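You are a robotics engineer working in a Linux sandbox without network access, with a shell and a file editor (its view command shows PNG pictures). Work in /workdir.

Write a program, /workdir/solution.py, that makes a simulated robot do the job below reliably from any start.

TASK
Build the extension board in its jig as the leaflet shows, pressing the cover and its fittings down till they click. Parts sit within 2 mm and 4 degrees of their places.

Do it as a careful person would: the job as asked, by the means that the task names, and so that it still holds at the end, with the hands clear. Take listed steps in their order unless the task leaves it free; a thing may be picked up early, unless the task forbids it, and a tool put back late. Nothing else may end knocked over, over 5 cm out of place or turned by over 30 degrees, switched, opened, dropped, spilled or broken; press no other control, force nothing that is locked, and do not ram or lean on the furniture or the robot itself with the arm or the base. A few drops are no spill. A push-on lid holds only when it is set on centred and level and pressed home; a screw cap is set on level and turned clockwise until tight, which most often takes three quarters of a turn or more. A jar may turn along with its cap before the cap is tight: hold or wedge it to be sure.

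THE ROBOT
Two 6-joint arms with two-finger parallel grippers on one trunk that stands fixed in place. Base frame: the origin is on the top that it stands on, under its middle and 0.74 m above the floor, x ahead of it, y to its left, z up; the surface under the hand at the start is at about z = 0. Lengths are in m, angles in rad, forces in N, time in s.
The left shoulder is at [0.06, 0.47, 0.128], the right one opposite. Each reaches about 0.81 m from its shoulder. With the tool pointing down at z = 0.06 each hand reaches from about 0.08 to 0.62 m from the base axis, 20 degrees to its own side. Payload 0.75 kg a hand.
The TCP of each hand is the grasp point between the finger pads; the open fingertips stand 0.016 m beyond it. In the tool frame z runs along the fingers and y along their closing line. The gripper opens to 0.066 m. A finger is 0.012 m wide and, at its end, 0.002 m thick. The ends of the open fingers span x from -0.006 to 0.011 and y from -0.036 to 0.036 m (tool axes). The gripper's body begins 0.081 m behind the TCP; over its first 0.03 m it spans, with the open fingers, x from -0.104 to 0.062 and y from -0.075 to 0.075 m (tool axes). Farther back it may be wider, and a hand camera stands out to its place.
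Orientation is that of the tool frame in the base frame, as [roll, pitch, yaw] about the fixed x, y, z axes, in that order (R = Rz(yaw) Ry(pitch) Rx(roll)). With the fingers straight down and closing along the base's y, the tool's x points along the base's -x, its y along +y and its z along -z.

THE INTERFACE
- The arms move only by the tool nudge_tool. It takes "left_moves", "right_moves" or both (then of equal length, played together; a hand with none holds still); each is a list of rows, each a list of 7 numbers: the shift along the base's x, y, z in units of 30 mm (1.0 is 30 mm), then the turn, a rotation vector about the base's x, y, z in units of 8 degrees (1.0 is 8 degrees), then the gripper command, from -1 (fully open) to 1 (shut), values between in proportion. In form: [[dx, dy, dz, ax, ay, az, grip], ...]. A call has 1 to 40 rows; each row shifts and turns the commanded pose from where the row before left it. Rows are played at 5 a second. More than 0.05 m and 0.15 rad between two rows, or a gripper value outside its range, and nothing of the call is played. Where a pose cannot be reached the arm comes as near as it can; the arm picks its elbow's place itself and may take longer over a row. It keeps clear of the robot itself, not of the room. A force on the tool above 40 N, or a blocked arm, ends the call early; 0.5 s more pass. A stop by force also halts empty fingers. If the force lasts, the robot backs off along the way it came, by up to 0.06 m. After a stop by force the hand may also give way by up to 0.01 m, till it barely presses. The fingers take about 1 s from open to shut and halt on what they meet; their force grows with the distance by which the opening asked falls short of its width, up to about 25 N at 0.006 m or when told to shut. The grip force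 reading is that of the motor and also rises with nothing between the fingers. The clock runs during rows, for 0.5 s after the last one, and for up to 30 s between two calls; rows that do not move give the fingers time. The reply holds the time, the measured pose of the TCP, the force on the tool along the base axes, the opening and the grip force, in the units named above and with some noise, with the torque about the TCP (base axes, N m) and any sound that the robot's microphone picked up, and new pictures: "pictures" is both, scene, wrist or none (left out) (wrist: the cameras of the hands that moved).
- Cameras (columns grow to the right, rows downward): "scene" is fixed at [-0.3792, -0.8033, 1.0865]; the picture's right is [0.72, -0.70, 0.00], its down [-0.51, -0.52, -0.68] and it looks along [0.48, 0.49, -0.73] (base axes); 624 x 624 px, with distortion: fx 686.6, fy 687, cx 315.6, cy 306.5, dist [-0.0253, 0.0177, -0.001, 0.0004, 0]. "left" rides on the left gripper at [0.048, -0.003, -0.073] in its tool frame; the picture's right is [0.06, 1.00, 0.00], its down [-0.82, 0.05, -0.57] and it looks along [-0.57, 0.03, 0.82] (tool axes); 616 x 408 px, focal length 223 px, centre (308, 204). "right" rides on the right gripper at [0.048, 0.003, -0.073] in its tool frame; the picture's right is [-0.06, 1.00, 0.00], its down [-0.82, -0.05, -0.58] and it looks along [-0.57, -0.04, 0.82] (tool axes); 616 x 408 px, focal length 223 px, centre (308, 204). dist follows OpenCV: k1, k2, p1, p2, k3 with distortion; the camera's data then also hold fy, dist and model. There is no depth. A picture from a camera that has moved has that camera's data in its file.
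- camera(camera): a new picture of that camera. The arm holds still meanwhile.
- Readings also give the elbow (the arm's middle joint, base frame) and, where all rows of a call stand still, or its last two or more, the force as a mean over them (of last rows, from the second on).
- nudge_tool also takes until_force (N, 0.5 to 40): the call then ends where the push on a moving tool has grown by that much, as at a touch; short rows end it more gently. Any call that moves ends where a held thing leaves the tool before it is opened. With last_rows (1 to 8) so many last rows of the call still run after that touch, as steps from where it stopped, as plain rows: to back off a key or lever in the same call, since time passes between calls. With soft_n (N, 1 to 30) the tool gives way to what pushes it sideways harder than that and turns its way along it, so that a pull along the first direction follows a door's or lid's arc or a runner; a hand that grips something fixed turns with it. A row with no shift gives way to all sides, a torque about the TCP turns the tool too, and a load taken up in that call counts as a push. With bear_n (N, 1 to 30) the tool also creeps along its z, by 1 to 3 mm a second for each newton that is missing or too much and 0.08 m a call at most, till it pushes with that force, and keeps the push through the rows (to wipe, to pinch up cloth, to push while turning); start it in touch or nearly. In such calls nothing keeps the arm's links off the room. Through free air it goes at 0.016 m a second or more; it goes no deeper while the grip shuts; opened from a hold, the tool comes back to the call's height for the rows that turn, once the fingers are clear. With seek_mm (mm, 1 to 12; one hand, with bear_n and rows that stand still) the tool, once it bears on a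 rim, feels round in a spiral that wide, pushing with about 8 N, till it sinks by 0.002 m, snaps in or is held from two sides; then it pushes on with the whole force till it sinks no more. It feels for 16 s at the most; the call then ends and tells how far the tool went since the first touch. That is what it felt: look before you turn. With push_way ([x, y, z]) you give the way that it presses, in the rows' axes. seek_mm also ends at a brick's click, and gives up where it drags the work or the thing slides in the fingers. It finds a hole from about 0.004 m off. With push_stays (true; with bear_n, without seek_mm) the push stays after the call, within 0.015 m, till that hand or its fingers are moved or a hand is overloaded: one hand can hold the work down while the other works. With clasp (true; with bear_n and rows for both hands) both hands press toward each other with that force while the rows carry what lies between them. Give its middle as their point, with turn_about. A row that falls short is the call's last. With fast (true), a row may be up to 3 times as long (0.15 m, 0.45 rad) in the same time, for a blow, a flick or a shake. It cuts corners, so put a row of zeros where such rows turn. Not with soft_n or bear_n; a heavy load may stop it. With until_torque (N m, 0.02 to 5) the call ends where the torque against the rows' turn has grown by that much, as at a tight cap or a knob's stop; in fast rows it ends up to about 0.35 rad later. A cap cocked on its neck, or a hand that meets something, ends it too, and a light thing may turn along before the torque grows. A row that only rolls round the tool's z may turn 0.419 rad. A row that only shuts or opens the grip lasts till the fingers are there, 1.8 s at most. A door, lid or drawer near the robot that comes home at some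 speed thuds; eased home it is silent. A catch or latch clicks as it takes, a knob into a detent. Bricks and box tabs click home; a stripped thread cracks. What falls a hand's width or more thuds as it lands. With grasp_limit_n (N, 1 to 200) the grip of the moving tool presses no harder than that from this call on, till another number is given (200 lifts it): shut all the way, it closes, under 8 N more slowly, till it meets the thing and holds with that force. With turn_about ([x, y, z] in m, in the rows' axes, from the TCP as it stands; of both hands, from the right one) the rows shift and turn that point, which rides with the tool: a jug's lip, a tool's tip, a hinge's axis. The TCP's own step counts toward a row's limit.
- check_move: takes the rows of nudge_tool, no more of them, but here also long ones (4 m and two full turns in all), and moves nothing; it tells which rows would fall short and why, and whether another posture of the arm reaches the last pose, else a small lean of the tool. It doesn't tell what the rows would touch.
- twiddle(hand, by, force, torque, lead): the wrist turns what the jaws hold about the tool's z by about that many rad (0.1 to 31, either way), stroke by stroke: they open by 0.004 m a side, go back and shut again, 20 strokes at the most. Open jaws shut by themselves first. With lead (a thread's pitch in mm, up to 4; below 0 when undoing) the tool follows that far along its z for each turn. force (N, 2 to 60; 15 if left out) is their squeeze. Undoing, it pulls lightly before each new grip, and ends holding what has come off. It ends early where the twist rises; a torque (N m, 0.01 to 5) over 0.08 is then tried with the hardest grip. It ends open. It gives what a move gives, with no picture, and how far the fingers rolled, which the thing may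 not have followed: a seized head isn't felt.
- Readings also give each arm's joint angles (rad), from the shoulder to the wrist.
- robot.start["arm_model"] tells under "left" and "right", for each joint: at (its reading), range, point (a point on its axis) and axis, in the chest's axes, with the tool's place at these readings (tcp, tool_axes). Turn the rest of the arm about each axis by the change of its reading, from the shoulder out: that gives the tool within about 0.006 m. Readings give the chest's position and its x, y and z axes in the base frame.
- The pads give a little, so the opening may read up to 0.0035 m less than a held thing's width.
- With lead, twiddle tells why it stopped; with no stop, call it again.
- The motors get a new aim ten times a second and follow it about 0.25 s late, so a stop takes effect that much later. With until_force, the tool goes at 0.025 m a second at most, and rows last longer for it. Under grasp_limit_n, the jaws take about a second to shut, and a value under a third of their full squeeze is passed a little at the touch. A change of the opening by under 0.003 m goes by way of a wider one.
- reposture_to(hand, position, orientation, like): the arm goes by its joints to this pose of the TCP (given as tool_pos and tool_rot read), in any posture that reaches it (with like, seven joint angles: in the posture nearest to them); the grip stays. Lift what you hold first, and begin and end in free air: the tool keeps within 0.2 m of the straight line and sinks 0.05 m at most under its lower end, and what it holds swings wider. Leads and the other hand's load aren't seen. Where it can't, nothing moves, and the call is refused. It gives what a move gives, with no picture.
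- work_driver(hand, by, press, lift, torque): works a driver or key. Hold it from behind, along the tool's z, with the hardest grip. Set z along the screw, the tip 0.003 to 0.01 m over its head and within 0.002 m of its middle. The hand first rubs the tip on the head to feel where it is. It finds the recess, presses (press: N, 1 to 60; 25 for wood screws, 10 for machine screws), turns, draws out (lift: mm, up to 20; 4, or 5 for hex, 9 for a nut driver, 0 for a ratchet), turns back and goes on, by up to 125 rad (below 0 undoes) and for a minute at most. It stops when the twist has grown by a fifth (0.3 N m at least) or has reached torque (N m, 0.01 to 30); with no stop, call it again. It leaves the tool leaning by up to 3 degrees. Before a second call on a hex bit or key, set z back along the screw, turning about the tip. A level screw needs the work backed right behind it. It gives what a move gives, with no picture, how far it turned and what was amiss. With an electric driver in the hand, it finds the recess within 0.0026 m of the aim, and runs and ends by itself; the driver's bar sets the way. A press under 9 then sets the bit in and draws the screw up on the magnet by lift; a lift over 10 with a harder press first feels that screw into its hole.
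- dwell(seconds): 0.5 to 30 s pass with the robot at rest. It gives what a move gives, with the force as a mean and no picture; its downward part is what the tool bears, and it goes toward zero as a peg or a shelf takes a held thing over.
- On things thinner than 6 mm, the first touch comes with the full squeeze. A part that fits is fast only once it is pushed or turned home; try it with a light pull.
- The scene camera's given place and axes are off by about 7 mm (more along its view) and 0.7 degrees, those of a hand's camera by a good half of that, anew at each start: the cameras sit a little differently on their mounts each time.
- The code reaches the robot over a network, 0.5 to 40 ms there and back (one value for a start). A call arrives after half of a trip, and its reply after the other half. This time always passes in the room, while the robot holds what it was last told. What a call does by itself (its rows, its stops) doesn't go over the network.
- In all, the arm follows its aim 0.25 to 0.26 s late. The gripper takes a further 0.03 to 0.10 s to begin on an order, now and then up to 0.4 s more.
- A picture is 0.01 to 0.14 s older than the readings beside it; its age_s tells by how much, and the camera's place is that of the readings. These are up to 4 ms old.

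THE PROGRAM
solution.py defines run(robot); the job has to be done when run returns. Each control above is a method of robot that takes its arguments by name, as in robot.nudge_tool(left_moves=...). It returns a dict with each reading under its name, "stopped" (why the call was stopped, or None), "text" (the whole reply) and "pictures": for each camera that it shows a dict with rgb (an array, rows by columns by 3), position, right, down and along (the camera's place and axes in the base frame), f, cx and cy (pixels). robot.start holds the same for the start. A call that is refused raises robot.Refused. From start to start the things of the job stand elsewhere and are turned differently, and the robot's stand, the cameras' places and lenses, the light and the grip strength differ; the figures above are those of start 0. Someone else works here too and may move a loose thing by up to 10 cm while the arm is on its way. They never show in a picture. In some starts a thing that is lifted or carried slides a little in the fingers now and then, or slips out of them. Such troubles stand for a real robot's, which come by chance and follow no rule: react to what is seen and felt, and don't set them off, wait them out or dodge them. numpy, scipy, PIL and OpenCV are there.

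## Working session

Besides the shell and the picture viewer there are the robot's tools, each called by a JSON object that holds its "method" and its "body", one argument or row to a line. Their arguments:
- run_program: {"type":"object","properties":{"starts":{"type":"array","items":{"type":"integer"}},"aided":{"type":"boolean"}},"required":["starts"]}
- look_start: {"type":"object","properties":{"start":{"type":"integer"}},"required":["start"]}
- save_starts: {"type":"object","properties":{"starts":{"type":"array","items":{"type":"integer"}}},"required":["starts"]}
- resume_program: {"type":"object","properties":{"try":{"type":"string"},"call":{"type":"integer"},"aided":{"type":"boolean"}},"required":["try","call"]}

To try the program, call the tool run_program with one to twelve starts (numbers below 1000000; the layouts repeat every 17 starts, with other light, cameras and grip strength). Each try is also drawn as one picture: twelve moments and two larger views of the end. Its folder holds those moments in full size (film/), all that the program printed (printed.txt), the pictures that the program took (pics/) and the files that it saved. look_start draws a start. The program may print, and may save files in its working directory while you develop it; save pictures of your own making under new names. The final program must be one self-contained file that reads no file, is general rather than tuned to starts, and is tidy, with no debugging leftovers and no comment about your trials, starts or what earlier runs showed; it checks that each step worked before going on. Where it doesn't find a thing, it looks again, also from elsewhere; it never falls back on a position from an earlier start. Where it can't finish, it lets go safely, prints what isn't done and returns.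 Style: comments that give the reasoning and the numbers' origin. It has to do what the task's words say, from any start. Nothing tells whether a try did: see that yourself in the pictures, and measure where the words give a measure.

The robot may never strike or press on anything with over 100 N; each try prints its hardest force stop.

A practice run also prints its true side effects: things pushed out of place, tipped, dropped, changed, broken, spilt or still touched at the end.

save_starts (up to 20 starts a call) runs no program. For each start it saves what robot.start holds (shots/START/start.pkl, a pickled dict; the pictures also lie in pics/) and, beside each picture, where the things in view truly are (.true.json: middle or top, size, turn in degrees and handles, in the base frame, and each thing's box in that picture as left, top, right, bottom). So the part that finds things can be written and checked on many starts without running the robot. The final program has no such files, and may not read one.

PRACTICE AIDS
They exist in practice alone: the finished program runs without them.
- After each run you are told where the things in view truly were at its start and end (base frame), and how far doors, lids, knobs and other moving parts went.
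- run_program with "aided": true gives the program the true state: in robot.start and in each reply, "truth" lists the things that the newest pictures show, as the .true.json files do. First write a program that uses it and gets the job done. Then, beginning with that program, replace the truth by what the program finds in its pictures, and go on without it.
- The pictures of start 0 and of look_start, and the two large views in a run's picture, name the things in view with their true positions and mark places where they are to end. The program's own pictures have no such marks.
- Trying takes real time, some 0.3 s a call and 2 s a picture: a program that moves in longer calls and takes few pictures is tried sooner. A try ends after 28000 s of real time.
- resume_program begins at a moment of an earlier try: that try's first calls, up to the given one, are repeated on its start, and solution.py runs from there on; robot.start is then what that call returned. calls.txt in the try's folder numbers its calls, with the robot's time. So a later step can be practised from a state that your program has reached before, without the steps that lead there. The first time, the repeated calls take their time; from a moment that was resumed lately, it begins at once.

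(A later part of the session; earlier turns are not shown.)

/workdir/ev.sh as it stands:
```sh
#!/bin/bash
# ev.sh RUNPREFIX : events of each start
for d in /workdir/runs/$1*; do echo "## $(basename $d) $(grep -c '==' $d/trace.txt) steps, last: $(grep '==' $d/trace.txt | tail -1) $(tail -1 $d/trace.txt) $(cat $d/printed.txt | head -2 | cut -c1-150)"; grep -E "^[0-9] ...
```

{"method": "run_program", "body": {
  "starts": [72,73,74,75,76,77,78,79],
  "aided": true
}}

```text
start 72: the program ran to its end; ended at 1064 s after 432 calls; force stops 0; side effects: none; picture: runs/033_start72/film.png
truly, at the start (base frame, m): white lower shell middle [0.155, 0.265, 0.011], turned -115.0 degrees; red contact strip middle [0.168, -0.335, 0.012], turned -130.0 degrees; green contact strip middle [0.303, -0.547, 0.012], turned -174.0 degrees; black contact strip middle [0.473, -0.174, 0.012], turned 98.0 degrees; terminal block middle [0.288, 0.138, 0.01], turned 163.0 degrees; blue cover middle [0.407, -0.067, 0.014], turned -92.0 degrees; socket insert middle [0.178, -0.13, 0.01], turned 94.0 degrees; socket insert middle [0.521, -0.36, 0.01], turned 37.0 degrees; socket insert middle [0.471, -0.579, 0.01], turned -73.0 degrees; socket insert middle [0.601, -0.423, 0.01], turned -172.0 degrees; switch module middle [0.477, 0.327, 0.011], turned -57.0 degrees; fuse holder middle [0.337, 0.171, 0.011], turned 70.0 degrees; pilot lens middle [0.237, -0.012, 0.01], turned 112.0 degrees; strip stand middle [0.33, -0.375, 0.006], turned -90.0 degrees; leaflet middle [0.613, -0.038, 0.133], turned -92.0 degrees; small parts stand middle [0.405, 0.295, 0.007], turned -90.0 degrees
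truly, at the end (base frame, m): white lower shell middle [0.3, -0.073, 0.021], turned -90.0 degrees; blue cover middle [0.3, -0.074, 0.036], turned -90.0 degrees; socket insert middle [0.3, -0.127, 0.049], turned -91.0 degrees; socket insert middle [0.3, -0.081, 0.049], turned -90.0 degrees; socket insert middle [0.3, -0.173, 0.049], turned -90.0 degrees; socket insert middle [0.301, -0.035, 0.049], turned -90.0 degrees; switch module middle [0.301, 0.005, 0.05], turned -91.0 degrees; fuse holder middle [0.287, 0.035, 0.052], turned 141.0 degrees; pilot lens middle [0.314, 0.035, 0.051], turned -141.0 degrees; strip stand middle [0.33, -0.375, 0.006], turned -90.0 degrees; small parts stand middle [0.405, 0.295, 0.007], turned -90.0 degrees; white tray middle [0.235, 0.82, 0.013], turned -90.0 degrees

start 73: the program ran to its end; ended at 1262 s after 477 calls; force stops 0; side effects: none; picture: runs/033_start73/film.png
truly, at the start (base frame, m): white lower shell middle [0.331, 0.301, 0.011], turned -93.0 degrees; red contact strip middle [0.134, -0.303, 0.012], turned 90.0 degrees; green contact strip middle [0.363, -0.375, 0.017], turned -90.0 degrees; black contact strip middle [0.421, -0.517, 0.012], turned 180.0 degrees; terminal block middle [0.519, 0.222, 0.01], turned -2.0 degrees; blue cover middle [0.429, -0.076, 0.014], turned 86.0 degrees; socket insert middle [0.545, -0.38, 0.01], turned 5.0 degrees; socket insert middle [0.434, -0.278, 0.01], turned -86.0 degrees; socket insert middle [0.451, -0.382, 0.01], turned 62.0 degrees; socket insert middle [0.506, -0.564, 0.01], turned -86.0 degrees; switch module middle [0.199, 0.234, 0.011], turned -130.0 degrees; fuse holder middle [0.207, 0.136, 0.011], turned -52.0 degrees; pilot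 lens middle [0.524, 0.336, 0.01], turned -61.0 degrees; leaflet middle [0.601, -0.04, 0.133], turned -87.0 degrees; strip stand middle [0.33, -0.375, 0.006], turned -90.0 degrees; small parts stand middle [0.405, 0.295, 0.007], turned -90.0 degrees
truly, at the end (base frame, m): white lower shell middle [0.3, -0.074, 0.021], turned -90.0 degrees; blue cover middle [0.3, -0.075, 0.036], turned -90.0 degrees; socket insert middle [0.3, -0.036, 0.049], turned -90.0 degrees; socket insert middle [0.3, -0.174, 0.049], turned -90.0 degrees; socket insert middle [0.3, -0.128, 0.049], turned -90.0 degrees; socket insert middle [0.3, -0.082, 0.049], turned -90.0 degrees; switch module middle [0.301, 0.004, 0.051], turned -90.0 degrees; fuse holder middle [0.287, 0.034, 0.052], turned 156.0 degrees; pilot lens middle [0.314, 0.034, 0.051], turned -110.0 degrees; strip stand middle [0.329, -0.375, 0.006], turned -90.0 degrees; small parts stand middle [0.405, 0.295, 0.007], turned -90.0 degrees

start 74: the program ran to its end; ended at 990 s after 429 calls; force stops 0; side effects: none; picture: runs/033_start74/film.png
truly, at the start (base frame, m): white lower shell middle [0.332, 0.338, 0.011], turned -91.0 degrees; red contact strip middle [0.355, -0.279, 0.017], turned -95.0 degrees; green contact strip middle [0.119, -0.193, 0.012], turned 57.0 degrees; black contact strip middle [0.322, -0.276, 0.017], turned -95.0 degrees; terminal block middle [0.299, 0.513, 0.01], turned -97.0 degrees; blue cover middle [0.401, 0.027, 0.014], turned -89.0 degrees; socket insert middle [0.112, -0.022, 0.01], turned -98.0 degrees; socket insert middle [0.27, -0.466, 0.01], turned -129.0 degrees; socket insert middle [0.458, -0.297, 0.01], turned 32.0 degrees; socket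 insert middle [0.549, -0.304, 0.01], turned 90.0 degrees; switch module middle [0.404, 0.311, 0.011], turned -89.0 degrees; fuse holder middle [0.397, 0.237, 0.011], turned 52.0 degrees; pilot lens middle [0.118, 0.178, 0.01], turned -113.0 degrees; strip stand middle [0.355, -0.279, 0.006], turned -95.0 degrees; leaflet middle [0.586, 0.007, 0.133], turned -96.0 degrees; small parts stand middle [0.405, 0.395, 0.007], turned -90.0 degrees
truly, at the end (base frame, m): white lower shell middle [0.3, 0.026, 0.021], turned -90.0 degrees; blue cover middle [0.3, 0.024, 0.036], turned -90.0 degrees; socket insert middle [0.301, -0.075, 0.049], turned -90.0 degrees; socket insert middle [0.3, 0.017, 0.049], turned -90.0 degrees; socket insert middle [0.3, 0.063, 0.049], turned -90.0 degrees; socket insert middle [0.3, -0.029, 0.049], turned -90.0 degrees; switch module middle [0.301, 0.103, 0.051], turned -90.0 degrees; fuse holder middle [0.287, 0.133, 0.052], turned -18.0 degrees; pilot lens middle [0.314, 0.133, 0.051], turned 35.0 degrees; small parts stand middle [0.405, 0.395, 0.007], turned -90.0 degrees; strip stand middle [0.353, -0.279, 0.006], turned -95.0 degrees

start 75: the program ran to its end; ended at 1309 s after 499 calls; force stops 0; side effects: none; picture: runs/033_start75/film.png
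truly, at the start (base frame, m): white lower shell middle [0.207, 0.357, 0.011], turned -86.0 degrees; red contact strip middle [0.23, -0.275, 0.017], turned -90.0 degrees; green contact strip middle [0.336, -0.508, 0.012], turned 171.0 degrees; black contact strip middle [0.115, -0.191, 0.012], turned -162.0 degrees; terminal block middle [0.094, 0.352, 0.01], turned -64.0 degrees; blue cover middle [0.303, 0.077, 0.014], turned -84.0 degrees; socket insert middle [0.528, -0.289, 0.01], turned 16.0 degrees; socket insert middle [0.056, -0.321, 0.01], turned -70.0 degrees; socket insert middle [0.32, -0.111, 0.01], turned 174.0 degrees; socket insert middle [0.268, -0.414, 0.01], turned -95.0 degrees; switch module middle [0.398, 0.431, 0.011], turned 64.0 degrees; fuse holder middle [0.372, 0.257, 0.011], turned 136.0 degrees; pilot lens middle [0.119, 0.173, 0.01], turned 45.0 degrees; leaflet middle [0.512, 0.025, 0.133], turned -88.0 degrees; strip stand middle [0.23, -0.275, 0.006], turned -90.0 degrees; small parts stand middle [0.305, 0.395, 0.007], turned -90.0 degrees
truly, at the end (base frame, m): white lower shell middle [0.2, 0.027, 0.021], turned -90.0 degrees; blue cover middle [0.2, 0.025, 0.036], turned -90.0 degrees; socket insert middle [0.2, -0.074, 0.049], turned -90.0 degrees; socket insert middle [0.2, 0.064, 0.049], turned -90.0 degrees; socket insert middle [0.2, -0.028, 0.049], turned -90.0 degrees; socket insert middle [0.2, 0.018, 0.049], turned -90.0 degrees; switch module middle [0.201, 0.104, 0.051], turned -90.0 degrees; fuse holder middle [0.187, 0.134, 0.052], turned -155.0 degrees; pilot lens middle [0.214, 0.134, 0.051], turned -24.0 degrees; small parts stand middle [0.305, 0.395, 0.007], turned -90.0 degrees; strip stand middle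 [0.229, -0.276, 0.006], turned -90.0 degrees

start 76: the program ran to its end; ended at 1371 s after 546 calls; force stops 0; side effects: none; picture: runs/033_start76/film.png
truly, at the start (base frame, m): white lower shell middle [0.306, 0.23, 0.011], turned 179.0 degrees; red contact strip middle [0.48, -0.431, 0.012], turned 91.0 degrees; green contact strip middle [0.404, -0.262, 0.017], turned -107.0 degrees; black contact strip middle [0.341, -0.243, 0.017], turned -107.0 degrees; terminal block middle [0.217, 0.093, 0.01], turned 30.0 degrees; blue cover middle [0.431, 0.009, 0.014], turned -77.0 degrees; socket insert middle [0.519, -0.273, 0.01], turned 114.0 degrees; socket insert middle [0.557, -0.367, 0.01], turned 20.0 degrees; socket insert middle [0.385, -0.408, 0.01], turned 90.0 degrees; switch module middle [0.262, 0.309, 0.011], turned -108.0 degrees; fuse holder middle [0.346, 0.433, 0.011], turned 167.0 degrees; pilot lens middle [0.539, 0.363, 0.01], turned -148.0 degrees; strip stand middle [0.373, -0.252, 0.006], turned -107.0 degrees; leaflet middle [0.622, 0.022, 0.133], turned -90.0 degrees; small parts stand middle [0.405, 0.395, 0.007], turned -90.0 degrees
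truly, at the end (base frame, m): white lower shell middle [0.3, 0.027, 0.021], turned -90.0 degrees; blue cover middle [0.3, 0.026, 0.036], turned -90.0 degrees; socket insert middle [0.3, -0.027, 0.049], turned -90.0 degrees; socket insert middle [0.3, 0.019, 0.049], turned -90.0 degrees; socket insert middle [0.3, 0.065, 0.049], turned -90.0 degrees; socket insert middle [0.3, -0.073, 0.049], turned -90.0 degrees; switch module middle [0.3, 0.105, 0.051], turned -89.0 degrees; fuse holder middle [0.286, 0.134, 0.052], turned -20.0 degrees; pilot lens middle [0.313, 0.135, 0.051], turned -28.0 degrees; small parts stand middle [0.405, 0.395, 0.007], turned -90.0 degrees; strip stand middle [0.372, -0.252, 0.006], turned -107.0 degrees

start 77: the program ran to its end; ended at 1101 s after 394 calls; force stops 0; side effects: none; picture: runs/033_start77/film.png
truly, at the start (base frame, m): white lower shell middle [0.222, 0.357, 0.011], turned 83.0 degrees; red contact strip middle [0.454, -0.388, 0.012], turned -66.0 degrees; green contact strip middle [0.044, -0.313, 0.012], turned -110.0 degrees; black contact strip middle [0.2, -0.279, 0.017], turned -89.0 degrees; terminal block middle [0.112, 0.066, 0.01], turned -21.0 degrees; blue cover middle [0.325, 0.022, 0.014], turned 93.0 degrees; socket insert middle [0.104, -0.024, 0.01], turned 165.0 degrees; socket insert middle [0.42, -0.245, 0.01], turned 159.0 degrees; socket insert middle [0.364, -0.378, 0.01], turned 78.0 degrees; socket insert middle [0.207, -0.445, 0.01], turned 154.0 degrees; switch module middle [0.352, 0.284, 0.011], turned 169.0 degrees; fuse holder middle [0.313, 0.184, 0.011], turned -114.0 degrees; pilot lens middle [0.425, 0.266, 0.01], turned -70.0 degrees; leaflet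 middle [0.499, 0.025, 0.133], turned -90.0 degrees; strip stand middle [0.233, -0.278, 0.006], turned -89.0 degrees; small parts stand middle [0.305, 0.395, 0.007], turned -90.0 degrees
truly, at the end (base frame, m): white lower shell middle [0.201, 0.027, 0.021], turned -90.0 degrees; blue cover middle [0.201, 0.025, 0.036], turned -90.0 degrees; socket insert middle [0.201, -0.028, 0.049], turned -90.0 degrees; socket insert middle [0.201, 0.018, 0.049], turned -90.0 degrees; socket insert middle [0.201, -0.074, 0.049], turned -90.0 degrees; socket insert middle [0.201, 0.064, 0.049], turned -90.0 degrees; switch module middle [0.201, 0.104, 0.052], turned -90.0 degrees; pilot lens middle [0.365, 0.214, 0.01], turned -47.0 degrees; small parts stand middle [0.305, 0.395, 0.007], turned -90.0 degrees; strip stand middle [0.232, -0.278, 0.006], turned -89.0 degrees
Stopped because the pilot lens cannot be taken where it lies. Not built in: pilot lens, fuse holder

start 78: the program ran to its end; ended at 1186 s after 425 calls; force stops 0; side effects: none; picture: runs/033_start78/film.png
truly, at the start (base frame, m): white lower shell middle [0.29, 0.367, 0.011], turned -66.0 degrees; red contact strip middle [0.336, -0.256, 0.017], turned -86.0 degrees; green contact strip middle [0.62, -0.306, 0.012], turned 35.0 degrees; black contact strip middle [0.303, -0.258, 0.017], turned -86.0 degrees; terminal block middle [0.426, 0.292, 0.01], turned 8.0 degrees; blue cover middle [0.398, 0.006, 0.014], turned -93.0 degrees; socket insert middle [0.112, -0.317, 0.01], turned 99.0 degrees; socket insert middle [0.111, -0.073, 0.01], turned 115.0 degrees; socket insert middle [0.445, -0.359, 0.01], turned -94.0 degrees; socket insert middle [0.359, -0.436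, 0.01], turned 163.0 degrees; switch module middle [0.389, 0.172, 0.011], turned -150.0 degrees; fuse holder middle [0.471, 0.306, 0.011], turned 42.0 degrees; pilot lens middle [0.561, 0.452, 0.01], turned -117.0 degrees; strip stand middle [0.336, -0.256, 0.006], turned -86.0 degrees; leaflet middle [0.61, 0.077, 0.133], turned -88.0 degrees; small parts stand middle [0.405, 0.395, 0.007], turned -90.0 degrees
truly, at the end (base frame, m): white lower shell middle [0.3, 0.027, 0.021], turned -90.0 degrees; blue cover middle [0.3, 0.026, 0.036], turned -90.0 degrees; socket insert middle [0.3, 0.019, 0.049], turned -90.0 degrees; socket insert middle [0.301, -0.027, 0.049], turned -90.0 degrees; socket insert middle [0.301, -0.073, 0.049], turned -90.0 degrees; socket insert middle [0.3, 0.065, 0.049], turned -90.0 degrees; switch module middle [0.301, 0.105, 0.05], turned -90.0 degrees; fuse holder middle [0.287, 0.134, 0.052], turned 160.0 degrees; pilot lens middle [0.314, 0.135, 0.051], turned 165.0 degrees; small parts stand middle [0.405, 0.395, 0.007], turned -90.0 degrees; strip stand middle [0.335, -0.256, 0.006], turned -86.0 degrees

start 79: the program ran to its end; ended at 1356 s after 508 calls; force stops 0; side effects: none; picture: runs/033_start79/film.png
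truly, at the start (base frame, m): white lower shell middle [0.191, 0.308, 0.011], turned 78.0 degrees; red contact strip middle [0.118, -0.22, 0.012], turned -116.0 degrees; green contact strip middle [0.473, -0.145, 0.012], turned -86.0 degrees; black contact strip middle [0.43, -0.346, 0.012], turned 110.0 degrees; terminal block middle [0.383, 0.266, 0.01], turned 173.0 degrees; blue cover middle [0.405, 0.053, 0.014], turned -92.0 degrees; socket insert middle [0.208, -0.005, 0.01], turned -99.0 degrees; socket insert middle [0.207, -0.2, 0.01], turned 84.0 degrees; socket insert middle [0.327, -0.511, 0.01], turned 96.0 degrees; socket insert middle [0.524, -0.363, 0.01], turned -90.0 degrees; switch module middle [0.137, 0.038, 0.011], turned 108.0 degrees; fuse holder middle [0.397, 0.468, 0.011], turned 28.0 degrees; pilot lens middle [0.48, 0.124, 0.01], turned 8.0 degrees; strip stand middle [0.33, -0.325, 0.006], turned -90.0 degrees; small parts stand middle [0.405, 0.345, 0.007], turned -90.0 degrees; leaflet middle [0.614, -0.067, 0.133], turned -88.0 degrees
truly, at the end (base frame, m): white lower shell middle [0.3, -0.023, 0.021], turned -90.0 degrees; blue cover middle [0.3, -0.025, 0.036], turned -90.0 degrees; socket insert middle [0.301, 0.014, 0.049], turned -90.0 degrees; socket insert middle [0.3, -0.032, 0.049], turned -90.0 degrees; socket insert middle [0.3, -0.124, 0.049], turned -90.0 degrees; socket insert middle [0.3, -0.078, 0.049], turned -90.0 degrees; switch module middle [0.301, 0.054, 0.05], turned -90.0 degrees; fuse holder middle [0.287, 0.085, 0.052], turned 175.0 degrees; pilot lens middle [0.314, 0.084, 0.051], turned -107.0 degrees; strip stand middle [0.33, -0.325, 0.006], turned -90.0 degrees; small parts stand middle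 [0.405, 0.345, 0.007], turned -90.0 degrees; white tray middle [0.235, 0.87, 0.013], turned -90.0 degrees
```

```bash
cd /workdir && bash ev.sh 033 30 "adrift\|EV seek\|EV slid"
```

```text
## 033_start72 19 steps, last: 425 == end 1056.40 426 end 98.84 
10 lost to overlap pilot lens [245.8 -10.2 0.0]
108 lost to overlap pilot lens [244.1 -9.9 0.0]
268 EV setback switch carry the left arm was dropped for test in row 15 of 20
294 EV setback switch open the switch had to be put down and taken another way
298 lost switch 0.39 0.79 [331.9 162.0 12.4]
369 EV setback fuse holder carry the left arm was dropped for test in row 1 of 40
396 EV setback fuse holder open the fuse holder had to be put down and taken another way
## 033_start73 21 steps, last: 470 == end 1254.80 471 end 127.76 
117 EV setback terminal block carry the left arm was dropped for test in row 23 of 40
142 EV setback terminal block open the terminal block had to be put down and taken another way
170 EV setback terminal block open the terminal block had to be put down and taken another way
270 EV setback socket carry the right arm was dropped for test in row 1 of 26
336 EV setback socket carry the right arm was dropped for test in row 5 of 11
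361 EV setback socket open the socket had to be put down and taken another way
363 lost socket -0.60 1.00 [450.0 -219.3 22.9]
## 033_start74 18 steps, last: 422 == end 985.70 423 end 98.09 
129 EV setback terminal block carry the left arm was dropped for test in row 14 of 40
196 EV setback socket carry the left arm was dropped for test in row 3 of 12
272 EV setback socket carry the right arm was dropped for test in row 25 of 40
## 033_start75 23 steps, last: 492 == end 1301.10 493 end 162.71 
202 EV setback socket carry the right arm was dropped for test in row 10 of 40
244 EV setback socket verify the socket does not lie in its place
309 lost switch 0.43 1.00 [399.8 435.6 0.0]
309 EV setback switch side the switch is not where it was
386 EV setback fuse holder verify the fuse holder does not lie in its place
396 EV setback fuse holder hover the fuse holder is not where it was
426 EV setback fuse holder press something is in the way of the left hand
434 EV setback fuse holder hover the fuse holder is not where it was
463 EV setback fuse holder open the fuse holder had to be put down and taken another way
## 033_start76 26 steps, last: 539 == end 1363.80 540 end 150.50 
114 EV setback terminal block carry the left arm was dropped for test in row 15 of 22
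256 EV setback socket carry the right arm was dropped for test in row 8 of 13
331 EV setback switch carry the left arm was dropped for test in row 5 of 12
366 lost pilot lens -0.59 1.00 [535.8 368.1 0.0]
366 EV setback pilot lens hover the pilot lens is not where it was
403 EV setback pilot lens press the pilot lens does not click
409 EV setback pilot lens hover the pilot lens is not where it was
428 EV setback pilot lens open the pilot lens had to be put down and taken another way
444 EV setback pilot lens open the pilot lens had to be put down and taken another way
452 EV setback pilot lens hover the pilot lens is not where it was
460 EV setback pilot lens hover the pilot lens is not where it was
485 EV setback pilot lens open the pilot lens had to be put down and taken another way
## 033_start77 25 steps, last: 387 == end 1094.60 388 end 157.40 Stopped because the pilot lens cannot be taken where it lies. Not built in: pilot lens, fuse holder
119 EV setback terminal block carry the left arm was dropped for test in row 6 of 15
195 EV setback socket verify the socket does not lie in its place
345 EV setback pilot lens carry the left arm was dropped for test in row 7 of 40
352 EV setback pilot lens hover the pilot lens cannot be taken where it lies
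358 EV setback pilot lens hover the pilot lens cannot be taken where it lies
362 EV setback pilot lens hover the pilot lens cannot be taken where it lies
366 EV setback pilot lens hover the pilot lens cannot be taken where it lies
371 EV setback pilot lens hover the pilot lens cannot be taken where it lies
375 EV setback pilot lens hover the pilot lens cannot be taken where it lies
379 EV setback pilot lens hover the pilot lens cannot be taken where it lies
382 lost to overlap fuse holder [313.7 181.4 0.0]
383 EV setback pilot lens hover the pilot lens cannot be taken where it lies
387 EV setback pilot lens hover the pilot lens cannot be taken where it lies
## 033_start78 21 steps, last: 418 == end 1181.70 419 end 150.12 
164 EV setback socket carry the right arm was dropped for test in row 5 of 28
180 EV setback socket close the pictures disagree about the socket
194 EV setback socket close the pictures disagree about the socket
223 EV setback socket open the socket had to be put down and taken another way
226 lost socket -0.09 1.00 [395.2 -399.7 19.9]
226 EV setback socket side the socket is not where it was
290 EV setback socket carry the right arm was dropped for test in row 1 of 28
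## 033_start79 24 steps, last: 501 == end 1348.50 502 end 204.26 
123 EV setback terminal block carry the left arm was dropped for test in row 16 of 22
131 lost terminal block 0.47 1.00 [374.8 96.7 30.0]
131 EV setback terminal block side the terminal block is not where it was
261 EV setback socket carry the right arm was dropped for test in row 13 of 18
291 EV setback socket open the socket had to be put down and taken another way
311 EV setback socket descend the socket is not between the fingers
314 lost socket 0.40 1.00 [408.2 -132.5 20.0]
325 EV setback socket hover the pictures disagree about the socket
338 EV setback socket close the pictures disagree about the socket
371 lost socket -0.33 1.00 [373.1 -142.1 11.1]
371 EV setback socket side the socket is not where it was
407 EV setback switch carry the left arm was dropped for test in row 33 of 36
```

```bash
cd /workdir && awk '/== pilot lens/{f=1} f' runs/033_start77/trace.txt | grep -v "^[0-9]* \(home\|reg\|board\)" | grep -i "lens\|EV\|grasp\|==" | cut -c1-170 | head -90; cat tl.py lg.py w2.py | head -70
```

```text
336 == pilot lens 921.80
336 plan pilot lens left 0.86 28 [425.8 262.0 0.0] [4.8 -2.8 -24.5 -7.9 2.1 149.8] [215.5 131.5 41.0]
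337 fit pilot lens 0 0.74 0.33 26 1.69 [425.0 261.9 0.0]
337 plan pilot lens left -0.16 28 [424.5 262.6 0.0] [4.8 -2.8 -24.5 -7.9 2.1 149.8] [215.5 131.5 41.0]
338 fit pilot lens 0 0.72 0.43 40 2.74 [424.7 262.7 0.0]
338 reject pilot lens 0 0.25 0.32 24 1.55 [425.0 261.6 0.0]
338 plan pilot lens left -0.16 28 [424.5 262.8 -0.0] [4.8 -2.8 -24.5 -7.9 2.1 149.8] [215.5 131.5 41.0]
342 grasp 11.20 [-0.6 0.4 0.2 -0.0 0.1 -0.0] [-0.5 3.2 -0.3 0.0 1.0 0.0]
343 EV slid
345 EV setback pilot lens carry the left arm was dropped for test in row 7 of 40
345 == pilot lens 948.30
347 EV adrift [0.1 6.5 -3.7 2.6 -4.4 -0.5]
348 fit pilot lens 0 0.49 0.40 28 2.10 [362.9 210.4 0.0]
348 reject pilot lens 1 0.64 0.22 35 1.29 [375.6 210.0 6.0]
348 fit pilot lens 2 0.86 0.57 36 3.43 [366.4 210.5 20.7]
348 new pilot lens 2 1.43 [363.5 210.9 27.7]
349 fit pilot lens 2 0.85 0.48 55 3.56 [366.4 211.9 20.7]
349 reject pilot lens 0 0.72 0.08 56 0.56 [360.8 196.3 0.0]
349 fit pilot lens 1 0.56 0.42 46 2.88 [372.4 225.6 6.0]
349 fit pilot lens 2 0.86 0.50 57 3.81 [366.1 212.1 20.7]
349 reject pilot lens 0 0.30 0.03 58 0.20 [361.1 189.8 0.0]
349 reject pilot lens 2 0.59 0.06 50 0.42 [397.1 212.4 20.7]
349 plan pilot lens left 28929.88 28 [366.3 211.4 20.9] [-7.2 12.6 -4.2 128.7 -74.3 53.3] [357.3 220.0 6.0]
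350 fit pilot lens 2 0.74 0.68 26 3.46 [365.3 211.1 20.7]
350 reject pilot lens 0 0.31 0.32 16 1.26 [366.2 212.4 0.0]
350 reject pilot lens 1 0.40 0.21 27 1.12 [357.3 207.4 6.0]
350 fit pilot lens 2 0.74 0.68 26 3.49 [365.6 211.1 20.7]
350 plan pilot lens left 44.96 28 [365.0 210.6 20.9] [-0.0 13.7 -2.9 104.1 -104.1 37.9] [357.9 280.1 6.0]
352 fit pilot lens 2 0.80 0.68 39 4.26 [365.6 209.7 20.7]
352 reject pilot lens 0 0.37 0.39 23 1.85 [365.2 209.7 0.0]
352 reject pilot lens 1 0.44 0.21 38 1.31 [372.9 205.4 6.0]
352 fit pilot lens 2 0.81 0.71 40 4.52 [365.8 210.3 20.7]
352 EV setback pilot lens hover the pilot lens cannot be taken where it lies
352 == pilot lens 979.40
354 reject pilot lens 0 0.35 0.37 22 1.74 [364.7 211.2 0.0]
354 reject pilot lens 1 0.41 0.21 35 1.24 [374.5 208.4 6.0]
354 fit pilot lens 2 0.78 0.67 36 4.02 [365.2 210.3 20.7]
354 new pilot lens 2 1.45 [365.6 209.8 26.7]
355 fit pilot lens 2 0.66 0.54 56 4.02 [366.5 210.6 20.7]
355 reject pilot lens 0 0.62 0.30 51 2.11 [351.2 212.0 0.0]
355 fit pilot lens 1 0.43 0.45 49 3.13 [379.2 206.8 6.0]
355 fit pilot lens 2 0.66 0.54 56 4.04 [366.0 210.6 20.7]
355 plan pilot lens left 20.08 28 [365.4 210.7 21.0] [-0.0 11.6 -3.4 107.3 -107.3 33.8] [365.0 279.1 6.0]
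356 fit pilot lens 2 0.72 0.53 33 3.04 [366.4 210.1 20.7]
356 reject pilot lens 0 0.27 0.22 20 0.99 [367.4 210.0 0.0]
356 fit pilot lens 1 0.60 0.31 22 1.43 [372.8 211.1 6.0]
356 fit pilot lens 2 0.73 0.52 34 3.04 [366.3 209.9 20.7]
356 plan pilot lens left 15.79 28 [366.9 209.9 20.9] [-0.0 11.1 -6.0 104.1 -104.1 37.9] [354.8 231.0 6.0]
357 fit pilot lens 2 0.73 0.55 38 6.46 [365.9 210.1 20.7]
357 reject pilot lens 0 0.29 0.20 23 0.97 [366.4 210.2 0.0]
357 reject pilot lens 1 0.33 0.18 39 1.14 [371.9 216.6 6.0]
357 fit pilot lens 2 0.73 0.56 39 3.49 [365.8 209.9 20.7]
357 plan pilot lens left 17.50 28 [366.7 209.9 20.8] [-0.0 9.6 -1.4 94.2 94.2 -49.0] [324.0 248.5 6.0]
358 fit pilot lens 2 0.87 0.57 41 3.67 [365.2 210.9 20.7]
358 reject pilot lens 0 0.51 0.28 28 1.48 [364.6 208.2 0.0]
358 reject pilot lens 1 0.64 0.20 42 1.27 [368.3 219.4 6.0]
358 fit pilot lens 2 0.87 0.60 44 3.98 [365.2 210.3 20.7]
358 EV setback pilot lens hover the pilot lens cannot be taken where it lies
358 == pilot lens 1007.80
360 fit pilot lens 0 0.50 0.35 25 1.77 [365.1 208.3 0.0]
360 reject pilot lens 1 0.58 0.20 40 1.29 [366.6 218.7 6.0]
360 fit pilot lens 2 0.84 0.64 40 4.04 [365.2 210.0 20.7]
360 new pilot lens 2 1.48 [365.0 208.2 29.2]
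361 fit pilot lens 2 0.65 0.59 56 8.42 [366.6 210.7 20.7]
361 fit pilot lens 0 0.70 0.36 51 2.55 [352.2 208.0 0.0]
361 fit pilot lens 1 0.44 0.49 48 3.42 [377.2 209.5 6.0]
361 fit pilot lens 2 0.66 0.56 56 4.20 [366.8 210.3 20.7]
361 plan pilot lens left 143144.43 24 [366.4 210.5 20.9] [-5.8 10.1 -7.0 128.7 -74.3 53.3] [330.3 250.3 6.0]
362 fit pilot lens 2 0.74 0.61 26 3.09 [366.1 211.2 20.7]
362 reject pilot lens 0 0.26 0.23 15 0.91 [366.9 210.7 0.0]
362 reject pilot lens 1 0.37 0.21 25 1.05 [357.2 211.7 6.0]
362 fit pilot lens 2 0.74 0.62 25 3.10 [366.6 210.8 20.7]
362 EV setback pilot lens hover the pilot lens cannot be taken where it lies
362 == pilot lens 1020.00
364 reject pilot lens 1 0.35 0.24 24 1.16 [360.6 203.6 6.0]
364 fit pilot lens 2 0.71 0.64 24 3.14 [366.3 211.5 20.7]
364 new pilot lens 2 1.35 [365.7 210.6 25.4]
365 fit pilot lens 2 0.84 0.55 55 4.11 [367.2 211.5 20.7]
365 fit pilot lens 0 0.74 0.33 51 2.38 [354.1 201.2 0.0]
365 fit pilot lens 1 0.52 0.48 48 3.30 [382.8 223.3 6.0]
365 fit pilot lens 2 0.84 0.54 56 4.07 [366.4 211.4 20.7]
365 reject pilot lens 0 0.30 0.02 58 0.16 [351.8 194.8 0.0]
365 plan pilot lens left 16.57 28 [366.7 211.1 20.9] [-0.0 7.0 -1.9 97.5 97.5 -45.5] [365.6 278.7 6.0]
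366 fit pilot lens 2 0.87 0.59 44 3.92 [366.0 210.4 20.7]
366 fit pilot lens 0 0.52 0.31 27 1.64 [364.6 208.5 0.0]
366 reject pilot lens 1 0.60 0.20 44 1.36 [369.6 218.5 6.0]
366 fit pilot lens 2 0.84 0.60 45 4.05 [366.0 210.7 20.7]
366 EV setback pilot lens hover the pilot lens cannot be taken where it lies
366 == pilot lens 1031.60
368 fit pilot lens 0 0.51 0.37 25 1.87 [362.2 207.8 0.0]
"""tl.py RUN name [from to]: changes of a thing's true pose"""
import sys,dev
L=dev.load(sys.argv[1]); last=None; a,b=(int(sys.argv[3]),int(sys.argv[4])) if len(sys.argv)>3 else (0,len(L))
for i in range(a,min(b+1,len(L))):
    n,k,r,note=L[i]
    ts=[(t['centre'],t['yaw'],t['tilt']) for t in r.get('truth') or () if sys.argv[2] in t['name']]
    if ts and ts!=last: print(i,note and note[:2],*ts,r.get('heard') or ''); last=ts
"""lg.py RUN from to [name]: readings per call"""
import sys; from rv import *
L=dev.load(sys.argv[1]); nm=sys.argv[4] if len(sys.argv)>4 else None
for i in range(int(sys.argv[2]),int(sys.argv[3])+1):
    n,k,r,note=L[i]; h='left' if 'left_moves' in k else 'right'; rows=np.array(k[h+'_moves'])
    P=np.array(r[h+'_tool_pos'])*1000
    ts=[(t['centre'],t['yaw'],t['tilt']) for t in r.get('truth') or () if nm and nm in t['name']]
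    ts=ts and min(ts,key=lambda t:np.linalg.norm(1000*np.array(t[0])-P))
    print(i,note[1],len(rows),(rows[:,:3].sum(0)*30).round(1),P.round(1),r[h+'_contact_force'],round(r[h+'_finger_gap']*1000,1),r.get('heard') or '',ts or '')
"""w2.py RUN x0 y0 x1 y1 scale cols calls...: raw crops, and with believed poses"""
import sys; from rv import *
NAMES={k.name:k for k in SOUGHT}
run=sys.argv[1]; roi=[int(a) for a in sys.argv[2:6]]; sc=float(sys.argv[6]); cols=int(sys.argv[7]); calls=[int(a) for a in sys.argv[8:] if a.isdigit()]
L=dev.load(run); ims=[]
for v in views(run):
    if v.i in calls:
        note=L[min(v.i+1,len(L)-1)][3]
        items=[(NAMES[n].mesh,inv(v.camera)@T) for n,T,s in note[2] if n!='leaflet']
        im=overlay(v,[],sc,roi); cv2.putText(im,str(v.i),(3,18),0,.6,(0,255,255),2); ims.append(im)
        if 'model' in sys.argv:
            r=cv2.resize(np.clip(255*(render(v,items)/255)**.8,0,255).astype(np.uint8),None,fx=sc,fy=sc,interpolation=cv2.INTER_CUBIC); x0,y0,x1,y1=[int(a*sc) for a in roi]; ims.append(r[y0:y1,x0:x1])
        if 'edges' in sys.argv: ims.append(overlay(v,items,sc,roi))
tile(ims,cols,'v/a.png')
```

```bash
cd /workdir && show(){ awk -v a=$2 -v b=$3 '$1>=a && $1<=b' runs/$1/trace.txt | grep -v "^[0-9]* \(${4:-home\|reg\|board\|reject}\)" | cut -c1-175; }; echo 75; show 033_start75 368 430; python tl.py 033_start75 fuse 368 470
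```

```text
75
368 press 3 [-0.0 0.2 1.5] ()
369 press 7 [0.2 0.6 0.6] (snap)
371 == fuse holder 944.20
371 plan fuse holder left 0.78 30 [376.0 257.6 0.0] [-3.5 2.0 -24.5 0.0 0.0 -30.0] [187.9 134.1 41.3]
372 fit leaflet 0 0.70 0.39 426 78.07 [417.3 18.5 0.0]
372 fit fuse holder 0 0.89 0.57 32 6.97 [373.9 258.6 0.0]
372 plan fuse holder left -0.22 30 [373.7 257.2 0.0] [-3.5 2.0 -24.5 0.0 0.0 -30.0] [186.6 134.8 41.5]
373 fit fuse holder 0 0.90 0.65 49 4.53 [373.4 256.5 0.0]
373 plan fuse holder left -0.22 30 [373.6 257.0 0.0] [-3.5 2.0 -24.5 0.0 0.0 -30.0] [186.6 134.8 41.5]
378 grasp 13.10 [0.7 0.7 0.4 0.2 -0.1 0.2] [-0.6 0.0 0.6 -0.0 0.0 0.0]
379 hand 0.72 0.73 32 [0.3 0.3 -0.2 -0.0 0.3 0.1] [0.4 0.3 -0.5 -0.1 0.3 0.0] 13.10
379 truth [-1.9 0.1 -0.2 -0.0 0.0 0.1]
383 EV adrift [0.4 -10.1 -2.3 2.7 -1.4 1.0]
383 seat fuse holder 0.12 0.22 41 [5.5 0.5 3.5] [0.9 -0.2 0.3 0.0 0.1 0.0] [-3.7 -0.3 -2.9 0.3 -4.9 -0.0]
383 truth [0.5 -7.4 5.3 0.0 90.0 0.2]
384 seat fuse holder 0.15 0.32 44 [7.2 1.9 1.8] [-0.4 0.3 0.6 -0.0 -0.1 0.0] [-6.0 -0.6 -1.1 3.5 -3.3 0.2]
384 truth [0.4 -7.5 5.3 0.0 90.0 0.1]
386 seat fuse holder 0.14 0.08 42 [4.4 1.5 3.6] [-0.3 -0.0 0.3 -0.0 -0.0 -0.0] [-1.6 0.5 -2.5 -2.3 -7.2 -1.3]
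386 truth [-0.1 -7.7 4.9 0.0 90.0 0.1]
386 EV setback fuse holder verify the fuse holder does not lie in its place
386 == fuse holder 993.30
390 fit fuse holder 0 0.57 0.46 37 2.83 [196.7 132.0 50.5]
390 fit fuse holder 0 0.64 0.49 35 2.88 [194.2 130.9 50.5]
390 fit fuse holder 0 0.59 0.52 33 2.98 [194.6 132.2 50.5]
390 fit fuse holder 1 0.49 0.47 62 3.71 [198.2 135.2 57.5]
390 plan fuse holder left 9.49 21 [181.9 123.0 42.0] [-6.2 3.6 -24.4 3.1 11.7 -29.9] [187.5 134.3 41.4]
391 fit fuse holder 0 0.78 0.40 27 2.09 [190.5 125.0 50.0]
391 fit fuse holder 0 0.88 0.40 27 2.09 [190.0 125.6 50.0]
391 fit fuse holder 1 0.52 0.50 53 3.64 [201.0 129.9 57.0]
391 plan fuse holder left 6.89 21 [182.0 122.9 42.2] [-6.2 3.6 -24.4 3.1 11.7 -29.9] [187.6 134.4 41.1]
392 fit fuse holder 0 0.62 0.37 28 1.96 [189.1 122.5 50.2]
392 fit fuse holder 1 0.46 0.54 56 4.03 [200.2 130.7 57.2]
392 plan fuse holder left 27.48 21 [197.2 134.2 56.9] [-0.0 9.6 -24.6 42.9 -42.9 82.4] [270.0 240.0 0.0]
393 fit fuse holder 1 0.57 0.45 46 3.08 [201.1 129.0 57.7]
393 fit fuse holder 1 0.59 0.48 36 2.89 [201.1 129.1 57.7]
393 plan fuse holder left 7.66 21 [198.1 133.7 57.7] [-0.0 16.1 -7.6 72.9 72.9 -66.8] [295.6 140.6 7.0]
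394 fit fuse holder 1 0.64 0.40 47 2.73 [200.5 129.6 57.0]
394 plan fuse holder left 8.27 21 [198.1 134.0 57.1] [-0.0 16.1 -7.6 72.9 72.9 -66.8] [295.3 140.7 7.0]
395 fit fuse holder 1 0.72 0.41 60 5.89 [200.1 131.6 57.0]
395 plan fuse holder left 35.28 21 [198.2 134.4 55.2] [5.6 9.7 -25.7 28.7 -49.7 55.2] [300.0 210.0 0.0]
396 fit leaflet 0 0.73 0.42 469 87.20 [422.5 22.3 0.0]
396 EV setback fuse holder hover the fuse holder is not where it was
396 == fuse holder 1051.00
398 fit leaflet 0 0.74 0.42 471 96.29 [423.6 20.3 0.0]
400 fit leaflet 0 0.71 0.50 339 105.47 [423.2 17.9 0.0]
400 fit fuse holder 1 0.55 0.49 50 3.44 [200.0 132.5 57.2]
400 new fuse holder 1 1.04 [197.6 134.7 57.9]
401 fit fuse holder 1 0.53 0.47 61 7.08 [198.1 134.5 57.0]
401 fit fuse holder 0 0.61 0.60 27 3.11 [196.6 131.0 50.1]
401 fit fuse holder 1 0.53 0.48 62 3.74 [197.8 134.9 57.0]
401 plan fuse holder left 6.38 26 [180.5 124.1 41.3] [8.6 0.0 -24.1 28.2 0.0 -177.8] [187.5 134.6 41.0]
402 fit fuse holder 0 0.75 0.37 32 2.10 [189.2 125.6 49.9]
402 fit fuse holder 0 0.83 0.37 32 5.20 [188.1 125.2 49.9]
402 fit fuse holder 1 0.52 0.50 53 3.62 [200.7 129.6 56.9]
402 plan fuse holder left 4.35 26 [180.3 124.8 42.3] [8.6 0.0 -24.1 28.2 0.0 -177.8] [187.7 134.8 41.2]
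403 fit fuse holder 0 0.76 0.33 41 2.09 [189.8 126.9 50.0]
403 fit fuse holder 0 0.85 0.33 41 2.09 [189.7 122.5 50.0]
403 fit fuse holder 1 0.51 0.50 68 4.14 [200.3 130.7 57.0]
403 plan fuse holder left 3.52 26 [180.8 124.7 42.6] [8.6 0.0 -24.1 28.2 0.0 -177.8] [187.7 134.7 41.1]
408 grasp 13.80 [-0.4 -2.0 0.7 -0.2 -0.1 0.2] [-4.0 3.5 4.5 0.0 90.0 18.3]
409 hand 0.12 0.14 24 [-0.8 -0.1 -0.1 -0.0 0.0 -0.0] [-0.1 -0.3 -3.2 -0.0 0.2 -0.0] 13.80
409 truth [-4.5 1.5 5.5 0.0 90.0 18.6]
410 hand 0.17 0.17 24 [-0.7 -0.0 -0.0 -0.0 0.0 0.0] [-0.4 0.2 2.2 0.0 0.4 0.1] 13.80
410 truth [-5.9 2.2 3.6 -0.0 108.0 0.1]
411 hand 0.14 0.17 24 [-0.8 -0.4 -0.0 -0.0 0.0 0.0] [-0.6 -0.5 4.9 -0.1 1.2 -0.0] 13.80
411 truth [-6.1 1.5 3.2 -0.0 108.0 0.3]
414 over [-0.1 0.1 12.2 -0.0 0.1 -0.2]
418 in [2.1 -0.9 2.9 -0.3 -0.5 -0.1] () [-6.7 2.2 4.2 -0.0 103.0 0.4]
420 seat fuse holder 0.29 0.33 37 [6.0 0.6 1.8] [-1.3 -0.1 0.5 0.1 -0.3 0.0] [-5.7 0.3 0.2 1.5 12.6 4.1]
420 truth [1.0 -1.5 4.3 0.0 83.0 0.3]
422 seat fuse holder 0.42 0.42 29 [2.0 1.7 1.4] [-1.6 -0.2 -0.3 -0.0 -0.3 0.0] [-2.0 0.2 -0.9 -4.0 -0.1 0.0]
422 truth [0.6 -0.9 4.2 0.0 83.0 0.2]
426 EV setback fuse holder press something is in the way of the left hand
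426 == fuse holder 1129.30
428 EV adrift [136.4 -185.6 212.8 -310.2 -330.9 -927.1]
429 fit fuse holder 0 0.80 0.45 29 2.44 [200.4 156.9 10.3]
430 fit fuse holder 0 0.80 0.36 28 1.88 [190.6 153.3 49.9]
430 plan fuse holder left 5.33 26 [183.8 131.4 40.3] [0.0 -8.6 -24.1 -14.1 14.1 89.2] [187.2 133.5 40.7]
368 ('pilot lens', 'press') ([0.372, 0.257, 0.011], 136.0, 0) 
378 ('fuse holder', 'descend') ([0.373, 0.257, 0.011], 136.0, 0) 
379 ('fuse holder', 'lift') ([0.374, 0.257, 0.045], 136.0, 0) 
380 ('fuse holder', 'carry') ([0.188, 0.127, 0.057], -52.0, 90) 
405 ('fuse holder', 'descend') ([0.188, 0.125, 0.057], -16.0, 82) 
406 ('fuse holder', 'descend') ([0.183, 0.132, 0.057], 71.0, 80) 
408 ('fuse holder', 'descend') ([0.18, 0.128, 0.057], 74.0, 90) 
409 ('fuse holder', 'lift') ([0.18, 0.127, 0.094], 74.0, 90) 
410 ('fuse holder', 'carry') ([0.182, 0.137, 0.088], 83.0, 108) 
411 ('fuse holder', 'near') ([0.181, 0.135, 0.075], 82.0, 108) 
412 ('fuse holder', 'insert') ([0.179, 0.136, 0.067], 81.0, 108) 
413 ('fuse holder', 'insert') ([0.18, 0.137, 0.069], 82.0, 108) 
414 ('fuse holder', 'insert') ([0.181, 0.137, 0.068], 82.0, 108) 
415 ('fuse holder', 'insert') ([0.181, 0.138, 0.062], 82.0, 108) 
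416 ('fuse holder', 'insert') ([0.182, 0.136, 0.059], 81.0, 107) 
418 ('fuse holder', 'insert') ([0.182, 0.135, 0.059], 77.0, 103) 
419 ('fuse holder', 'open') ([0.188, 0.133, 0.056], 64.0, 83) 
449 ('fuse holder', 'descend') ([0.189, 0.133, 0.056], 63.0, 83) 
452 ('fuse holder', 'descend') ([0.191, 0.136, 0.056], 64.0, 84) 
453 ('fuse holder', 'lift') ([0.192, 0.135, 0.092], 65.0, 84) 
454 ('fuse holder', 'aside') ([0.302, 0.154, 0.04], 87.0, 6) 
455 ('fuse holder', 'aside') ([0.301, 0.153, 0.017], 87.0, 6) 
456 ('fuse holder', 'aside') ([0.301, 0.153, 0.011], 87.0, 6) 
457 ('fuse holder', 'aside') ([0.301, 0.152, 0.011], 87.0, 6) 
459 ('fuse holder', 'aside') ([0.301, 0.152, 0.011], 87.0, 5) 
462 ('fuse holder', 'open') ([0.302, 0.152, 0.011], 87.0, 0) 
```

```bash
cd /workdir && show(){ awk -v a=$2 -v b=$3 '$1>=a && $1<=b' runs/$1/trace.txt | grep -v "^[0-9]* \(${4:-home\|reg\|board\|reject}\)" | cut -c1-175; }; echo 76; show 033_start76 366 410; python tl.py 033_start76 lens 360 500
```

```text
76
366 lost pilot lens -0.59 1.00 [535.8 368.1 0.0]
366 fit pilot lens 0 0.91 0.31 33 1.81 [574.0 410.6 0.0]
366 new pilot lens 0 1.27 [574.2 412.8 -0.1]
366 EV setback pilot lens hover the pilot lens is not where it was
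366 == pilot lens 894.60
368 plan pilot lens left 0.64 28 [574.1 412.7 0.0] [0.0 -4.0 -24.5 0.0 0.0 90.0] [313.3 135.1 41.7]
370 fit pilot lens 0 0.80 0.48 27 2.47 [576.9 418.0 0.0]
370 plan pilot lens left -0.36 28 [575.4 417.0 0.0] [0.0 -4.0 -24.5 0.0 0.0 90.0] [313.3 135.1 41.7]
371 fit pilot lens 0 0.80 0.44 41 2.83 [575.1 414.9 0.0]
371 plan pilot lens left -0.36 28 [575.3 417.2 0.0] [0.0 -4.0 -24.5 0.0 0.0 90.0] [313.3 135.1 41.7]
376 grasp 13.00 [-0.5 -1.4 2.4 0.1 0.0 0.0] [-0.3 -8.2 -4.3 -0.0 90.0 0.0]
377 hand 0.45 0.53 28 [0.4 -0.6 0.2 -0.0 -0.1 0.0] [-0.3 -0.6 1.5 -0.0 -1.0 0.1] 13.00
377 truth [0.9 -10.4 -4.3 -0.0 89.0 0.1]
378 hand 0.36 0.40 28 [0.3 -0.7 0.1 -0.0 -0.1 0.0] [-0.4 -0.5 1.7 -0.0 -0.1 -0.0] 13.00
378 truth [2.3 3.7 -1.0 -0.0 89.0 0.4]
379 hand 0.27 0.40 29 [0.1 -0.6 0.0 -0.0 -0.1 0.0] [-0.1 -0.5 -0.2 -0.0 -3.0 -0.0] 13.00
379 EV slid
379 truth [3.1 3.2 -1.4 -0.0 89.0 2.8]
383 over [0.4 -0.3 12.9 0.1 -0.1 0.2]
386 in [-1.8 0.8 4.4 0.5 0.4 0.3] () [4.1 3.7 -0.0 0.0 100.0 0.8]
388 seat pilot lens 0.41 0.49 32 [0.4 1.7 1.1] [0.1 -0.5 0.5 0.1 -0.2 -0.0] [0.4 -1.4 0.0 -8.4 -1.5 0.5]
388 truth [3.1 1.4 4.2 -0.0 110.0 0.1]
394 press 3 [-0.8 -0.0 1.0] ()
395 press 7 [-1.0 -0.3 0.7] ()
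396 press 11 [-0.5 -0.3 0.6] ()
397 press 16 [-0.3 -0.3 0.5] ()
398 press 0 [-0.4 -0.5 0.9] ()
399 press 7 [-0.7 -0.6 0.6] ()
400 press 16 [-1.1 -0.7 0.3] ()
401 press 22 [-1.1 -0.8 0.2] ()
403 EV setback pilot lens press the pilot lens does not click
403 == pilot lens 965.00
406 fit pilot lens 0 0.76 0.63 24 3.07 [310.9 131.0 50.4]
406 fit pilot lens 1 0.37 0.62 33 3.57 [321.3 145.8 56.4]
406 fit pilot lens 2 0.59 0.34 31 1.88 [316.1 142.8 71.1]
407 fit pilot lens 0 0.67 0.42 36 2.51 [318.0 150.6 49.5]
407 fit pilot lens 0 0.65 0.43 37 2.63 [317.8 150.5 49.5]
407 fit pilot lens 1 0.66 0.53 53 3.84 [319.4 147.1 55.5]
407 plan pilot lens left 0.81 28 [320.6 152.3 63.5] [-0.0 13.0 -14.8 76.6 -76.6 64.3] [390.2 190.3 6.0]
408 fit pilot lens 1 0.76 0.66 42 4.31 [318.5 148.1 55.9]
408 fit pilot lens 0 0.69 0.47 32 2.64 [315.2 140.5 49.9]
408 fit pilot lens 1 0.76 0.67 43 4.42 [318.8 148.0 55.9]
408 plan pilot lens left 38.24 19 [318.6 148.7 59.7] [-0.0 11.2 -25.7 42.9 -42.9 82.4] [420.0 210.0 0.0]
409 fit leaflet 0 0.81 0.48 412 74.25 [532.2 29.3 0.0]
409 EV setback pilot lens hover the pilot lens is not where it was
409 == pilot lens 985.30
360 ('switch', 'press') ([0.539, 0.363, 0.01], -148.0, 0) 
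366 ('pilot lens', 'hover') ([0.577, 0.407, 0.006], 140.0, 90) 
376 ('pilot lens', 'descend') ([0.575, 0.409, 0.006], 140.0, 90) 
377 ('pilot lens', 'lift') ([0.575, 0.409, 0.041], 141.0, 89) 
378 ('pilot lens', 'carry') ([0.316, 0.138, 0.085], -1.0, 89) 
379 ('pilot lens', 'near') ([0.316, 0.139, 0.071], -4.0, 89) 
380 ('pilot lens', 'insert') ([0.315, 0.139, 0.061], 12.0, 86) 
381 ('pilot lens', 'insert') ([0.314, 0.139, 0.061], 11.0, 86) 
382 ('pilot lens', 'insert') ([0.316, 0.139, 0.062], 12.0, 86) 
383 ('pilot lens', 'insert') ([0.315, 0.139, 0.062], 12.0, 86) 
384 ('pilot lens', 'insert') ([0.316, 0.139, 0.057], 12.0, 86) 
385 ('pilot lens', 'insert') ([0.318, 0.139, 0.056], -76.0, 100) 
386 ('pilot lens', 'insert') ([0.318, 0.138, 0.056], -77.0, 100) 
387 ('pilot lens', 'open') ([0.315, 0.138, 0.056], -103.0, 110) 
394 ('pilot lens', 'press') ([0.315, 0.138, 0.056], -99.0, 110) 
395 ('pilot lens', 'press') ([0.315, 0.138, 0.055], -95.0, 108) 
396 ('pilot lens', 'press') ([0.315, 0.138, 0.055], -100.0, 107) 
397 ('pilot lens', 'press') ([0.315, 0.138, 0.055], -101.0, 106) 
398 ('pilot lens', 'press') ([0.315, 0.138, 0.056], -101.0, 106) 
399 ('pilot lens', 'press') ([0.315, 0.138, 0.055], -94.0, 104) 
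400 ('pilot lens', 'press') ([0.315, 0.138, 0.055], -87.0, 103) 
401 ('pilot lens', 'press') ([0.315, 0.138, 0.055], -83.0, 102) 
402 ('pilot lens', 'press') ([0.315, 0.138, 0.055], -78.0, 101) 
403 ('pilot lens', 'press') ([0.315, 0.138, 0.056], -84.0, 102) 
421 ('pilot lens', 'descend') ([0.315, 0.138, 0.056], -83.0, 103) 
422 ('pilot lens', 'lift') ([0.315, 0.139, 0.091], -83.0, 103) 
423 ('pilot lens', 'aside') ([0.333, 0.238, 0.033], -26.0, 84) 
424 ('pilot lens', 'aside') ([0.332, 0.237, 0.01], -26.0, 84) 
425 ('pilot lens', 'aside') ([0.332, 0.237, 0.006], -25.0, 84) 
426 ('pilot lens', 'aside') ([0.333, 0.236, 0.006], -30.0, 86) 
427 ('pilot lens', 'open') ([0.334, 0.234, 0.006], -43.0, 90) 
437 ('pilot lens', 'descend') ([0.332, 0.236, 0.007], -42.0, 90) 
438 ('pilot lens', 'lift') ([0.332, 0.237, 0.042], -42.0, 90) 
439 ('pilot lens', 'aside') ([0.363, 0.238, 0.038], -163.0, 90) 
440 ('pilot lens', 'aside') ([0.363, 0.238, 0.013], -164.0, 90) 
441 ('pilot lens', 'aside') ([0.363, 0.239, 0.008], -164.0, 90) 
442 ('pilot lens', 'aside') ([0.363, 0.239, 0.006], -164.0, 90) 
443 ('pilot lens', 'open') ([0.365, 0.24, 0.006], -163.0, 90) 
472 ('pilot lens', 'descend') ([0.364, 0.24, 0.006], -162.0, 90) 
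476 ('pilot lens', 'descend') ([0.366, 0.239, 0.008], -160.0, 92) 
477 ('pilot lens', 'lift') ([0.367, 0.24, 0.042], -159.0, 92) 
478 ('pilot lens', 'aside') ([0.392, 0.211, 0.039], -60.0, 2) 
479 ('pilot lens', 'aside') ([0.39, 0.21, 0.016], -60.0, 2) 
480 ('pilot lens', 'aside') ([0.39, 0.21, 0.01], -60.0, 2) 
481 ('pilot lens', 'aside') ([0.391, 0.209, 0.01], -60.0, 2) 
482 ('pilot lens', 'aside') ([0.391, 0.209, 0.01], -60.0, 1) 
484 ('pilot lens', 'open') ([0.391, 0.209, 0.01], -60.0, 0) 
494 ('pilot lens', 'descend') ([0.391, 0.21, 0.01], -60.0, 0) 
495 ('pilot lens', 'lift') ([0.391, 0.211, 0.045], -60.0, 0) 
496 ('pilot lens', 'carry') ([0.311, 0.135, 0.086], -27.0, 0) 
497 ('pilot lens', 'near') ([0.314, 0.135, 0.072], -27.0, 1) 
498 ('pilot lens', 'insert') ([0.314, 0.135, 0.063], -27.0, 0) 
499 ('pilot lens', 'insert') ([0.314, 0.134, 0.065], -27.0, 0) 
500 ('pilot lens', 'insert') ([0.313, 0.134, 0.065], -27.0, 0) 
```

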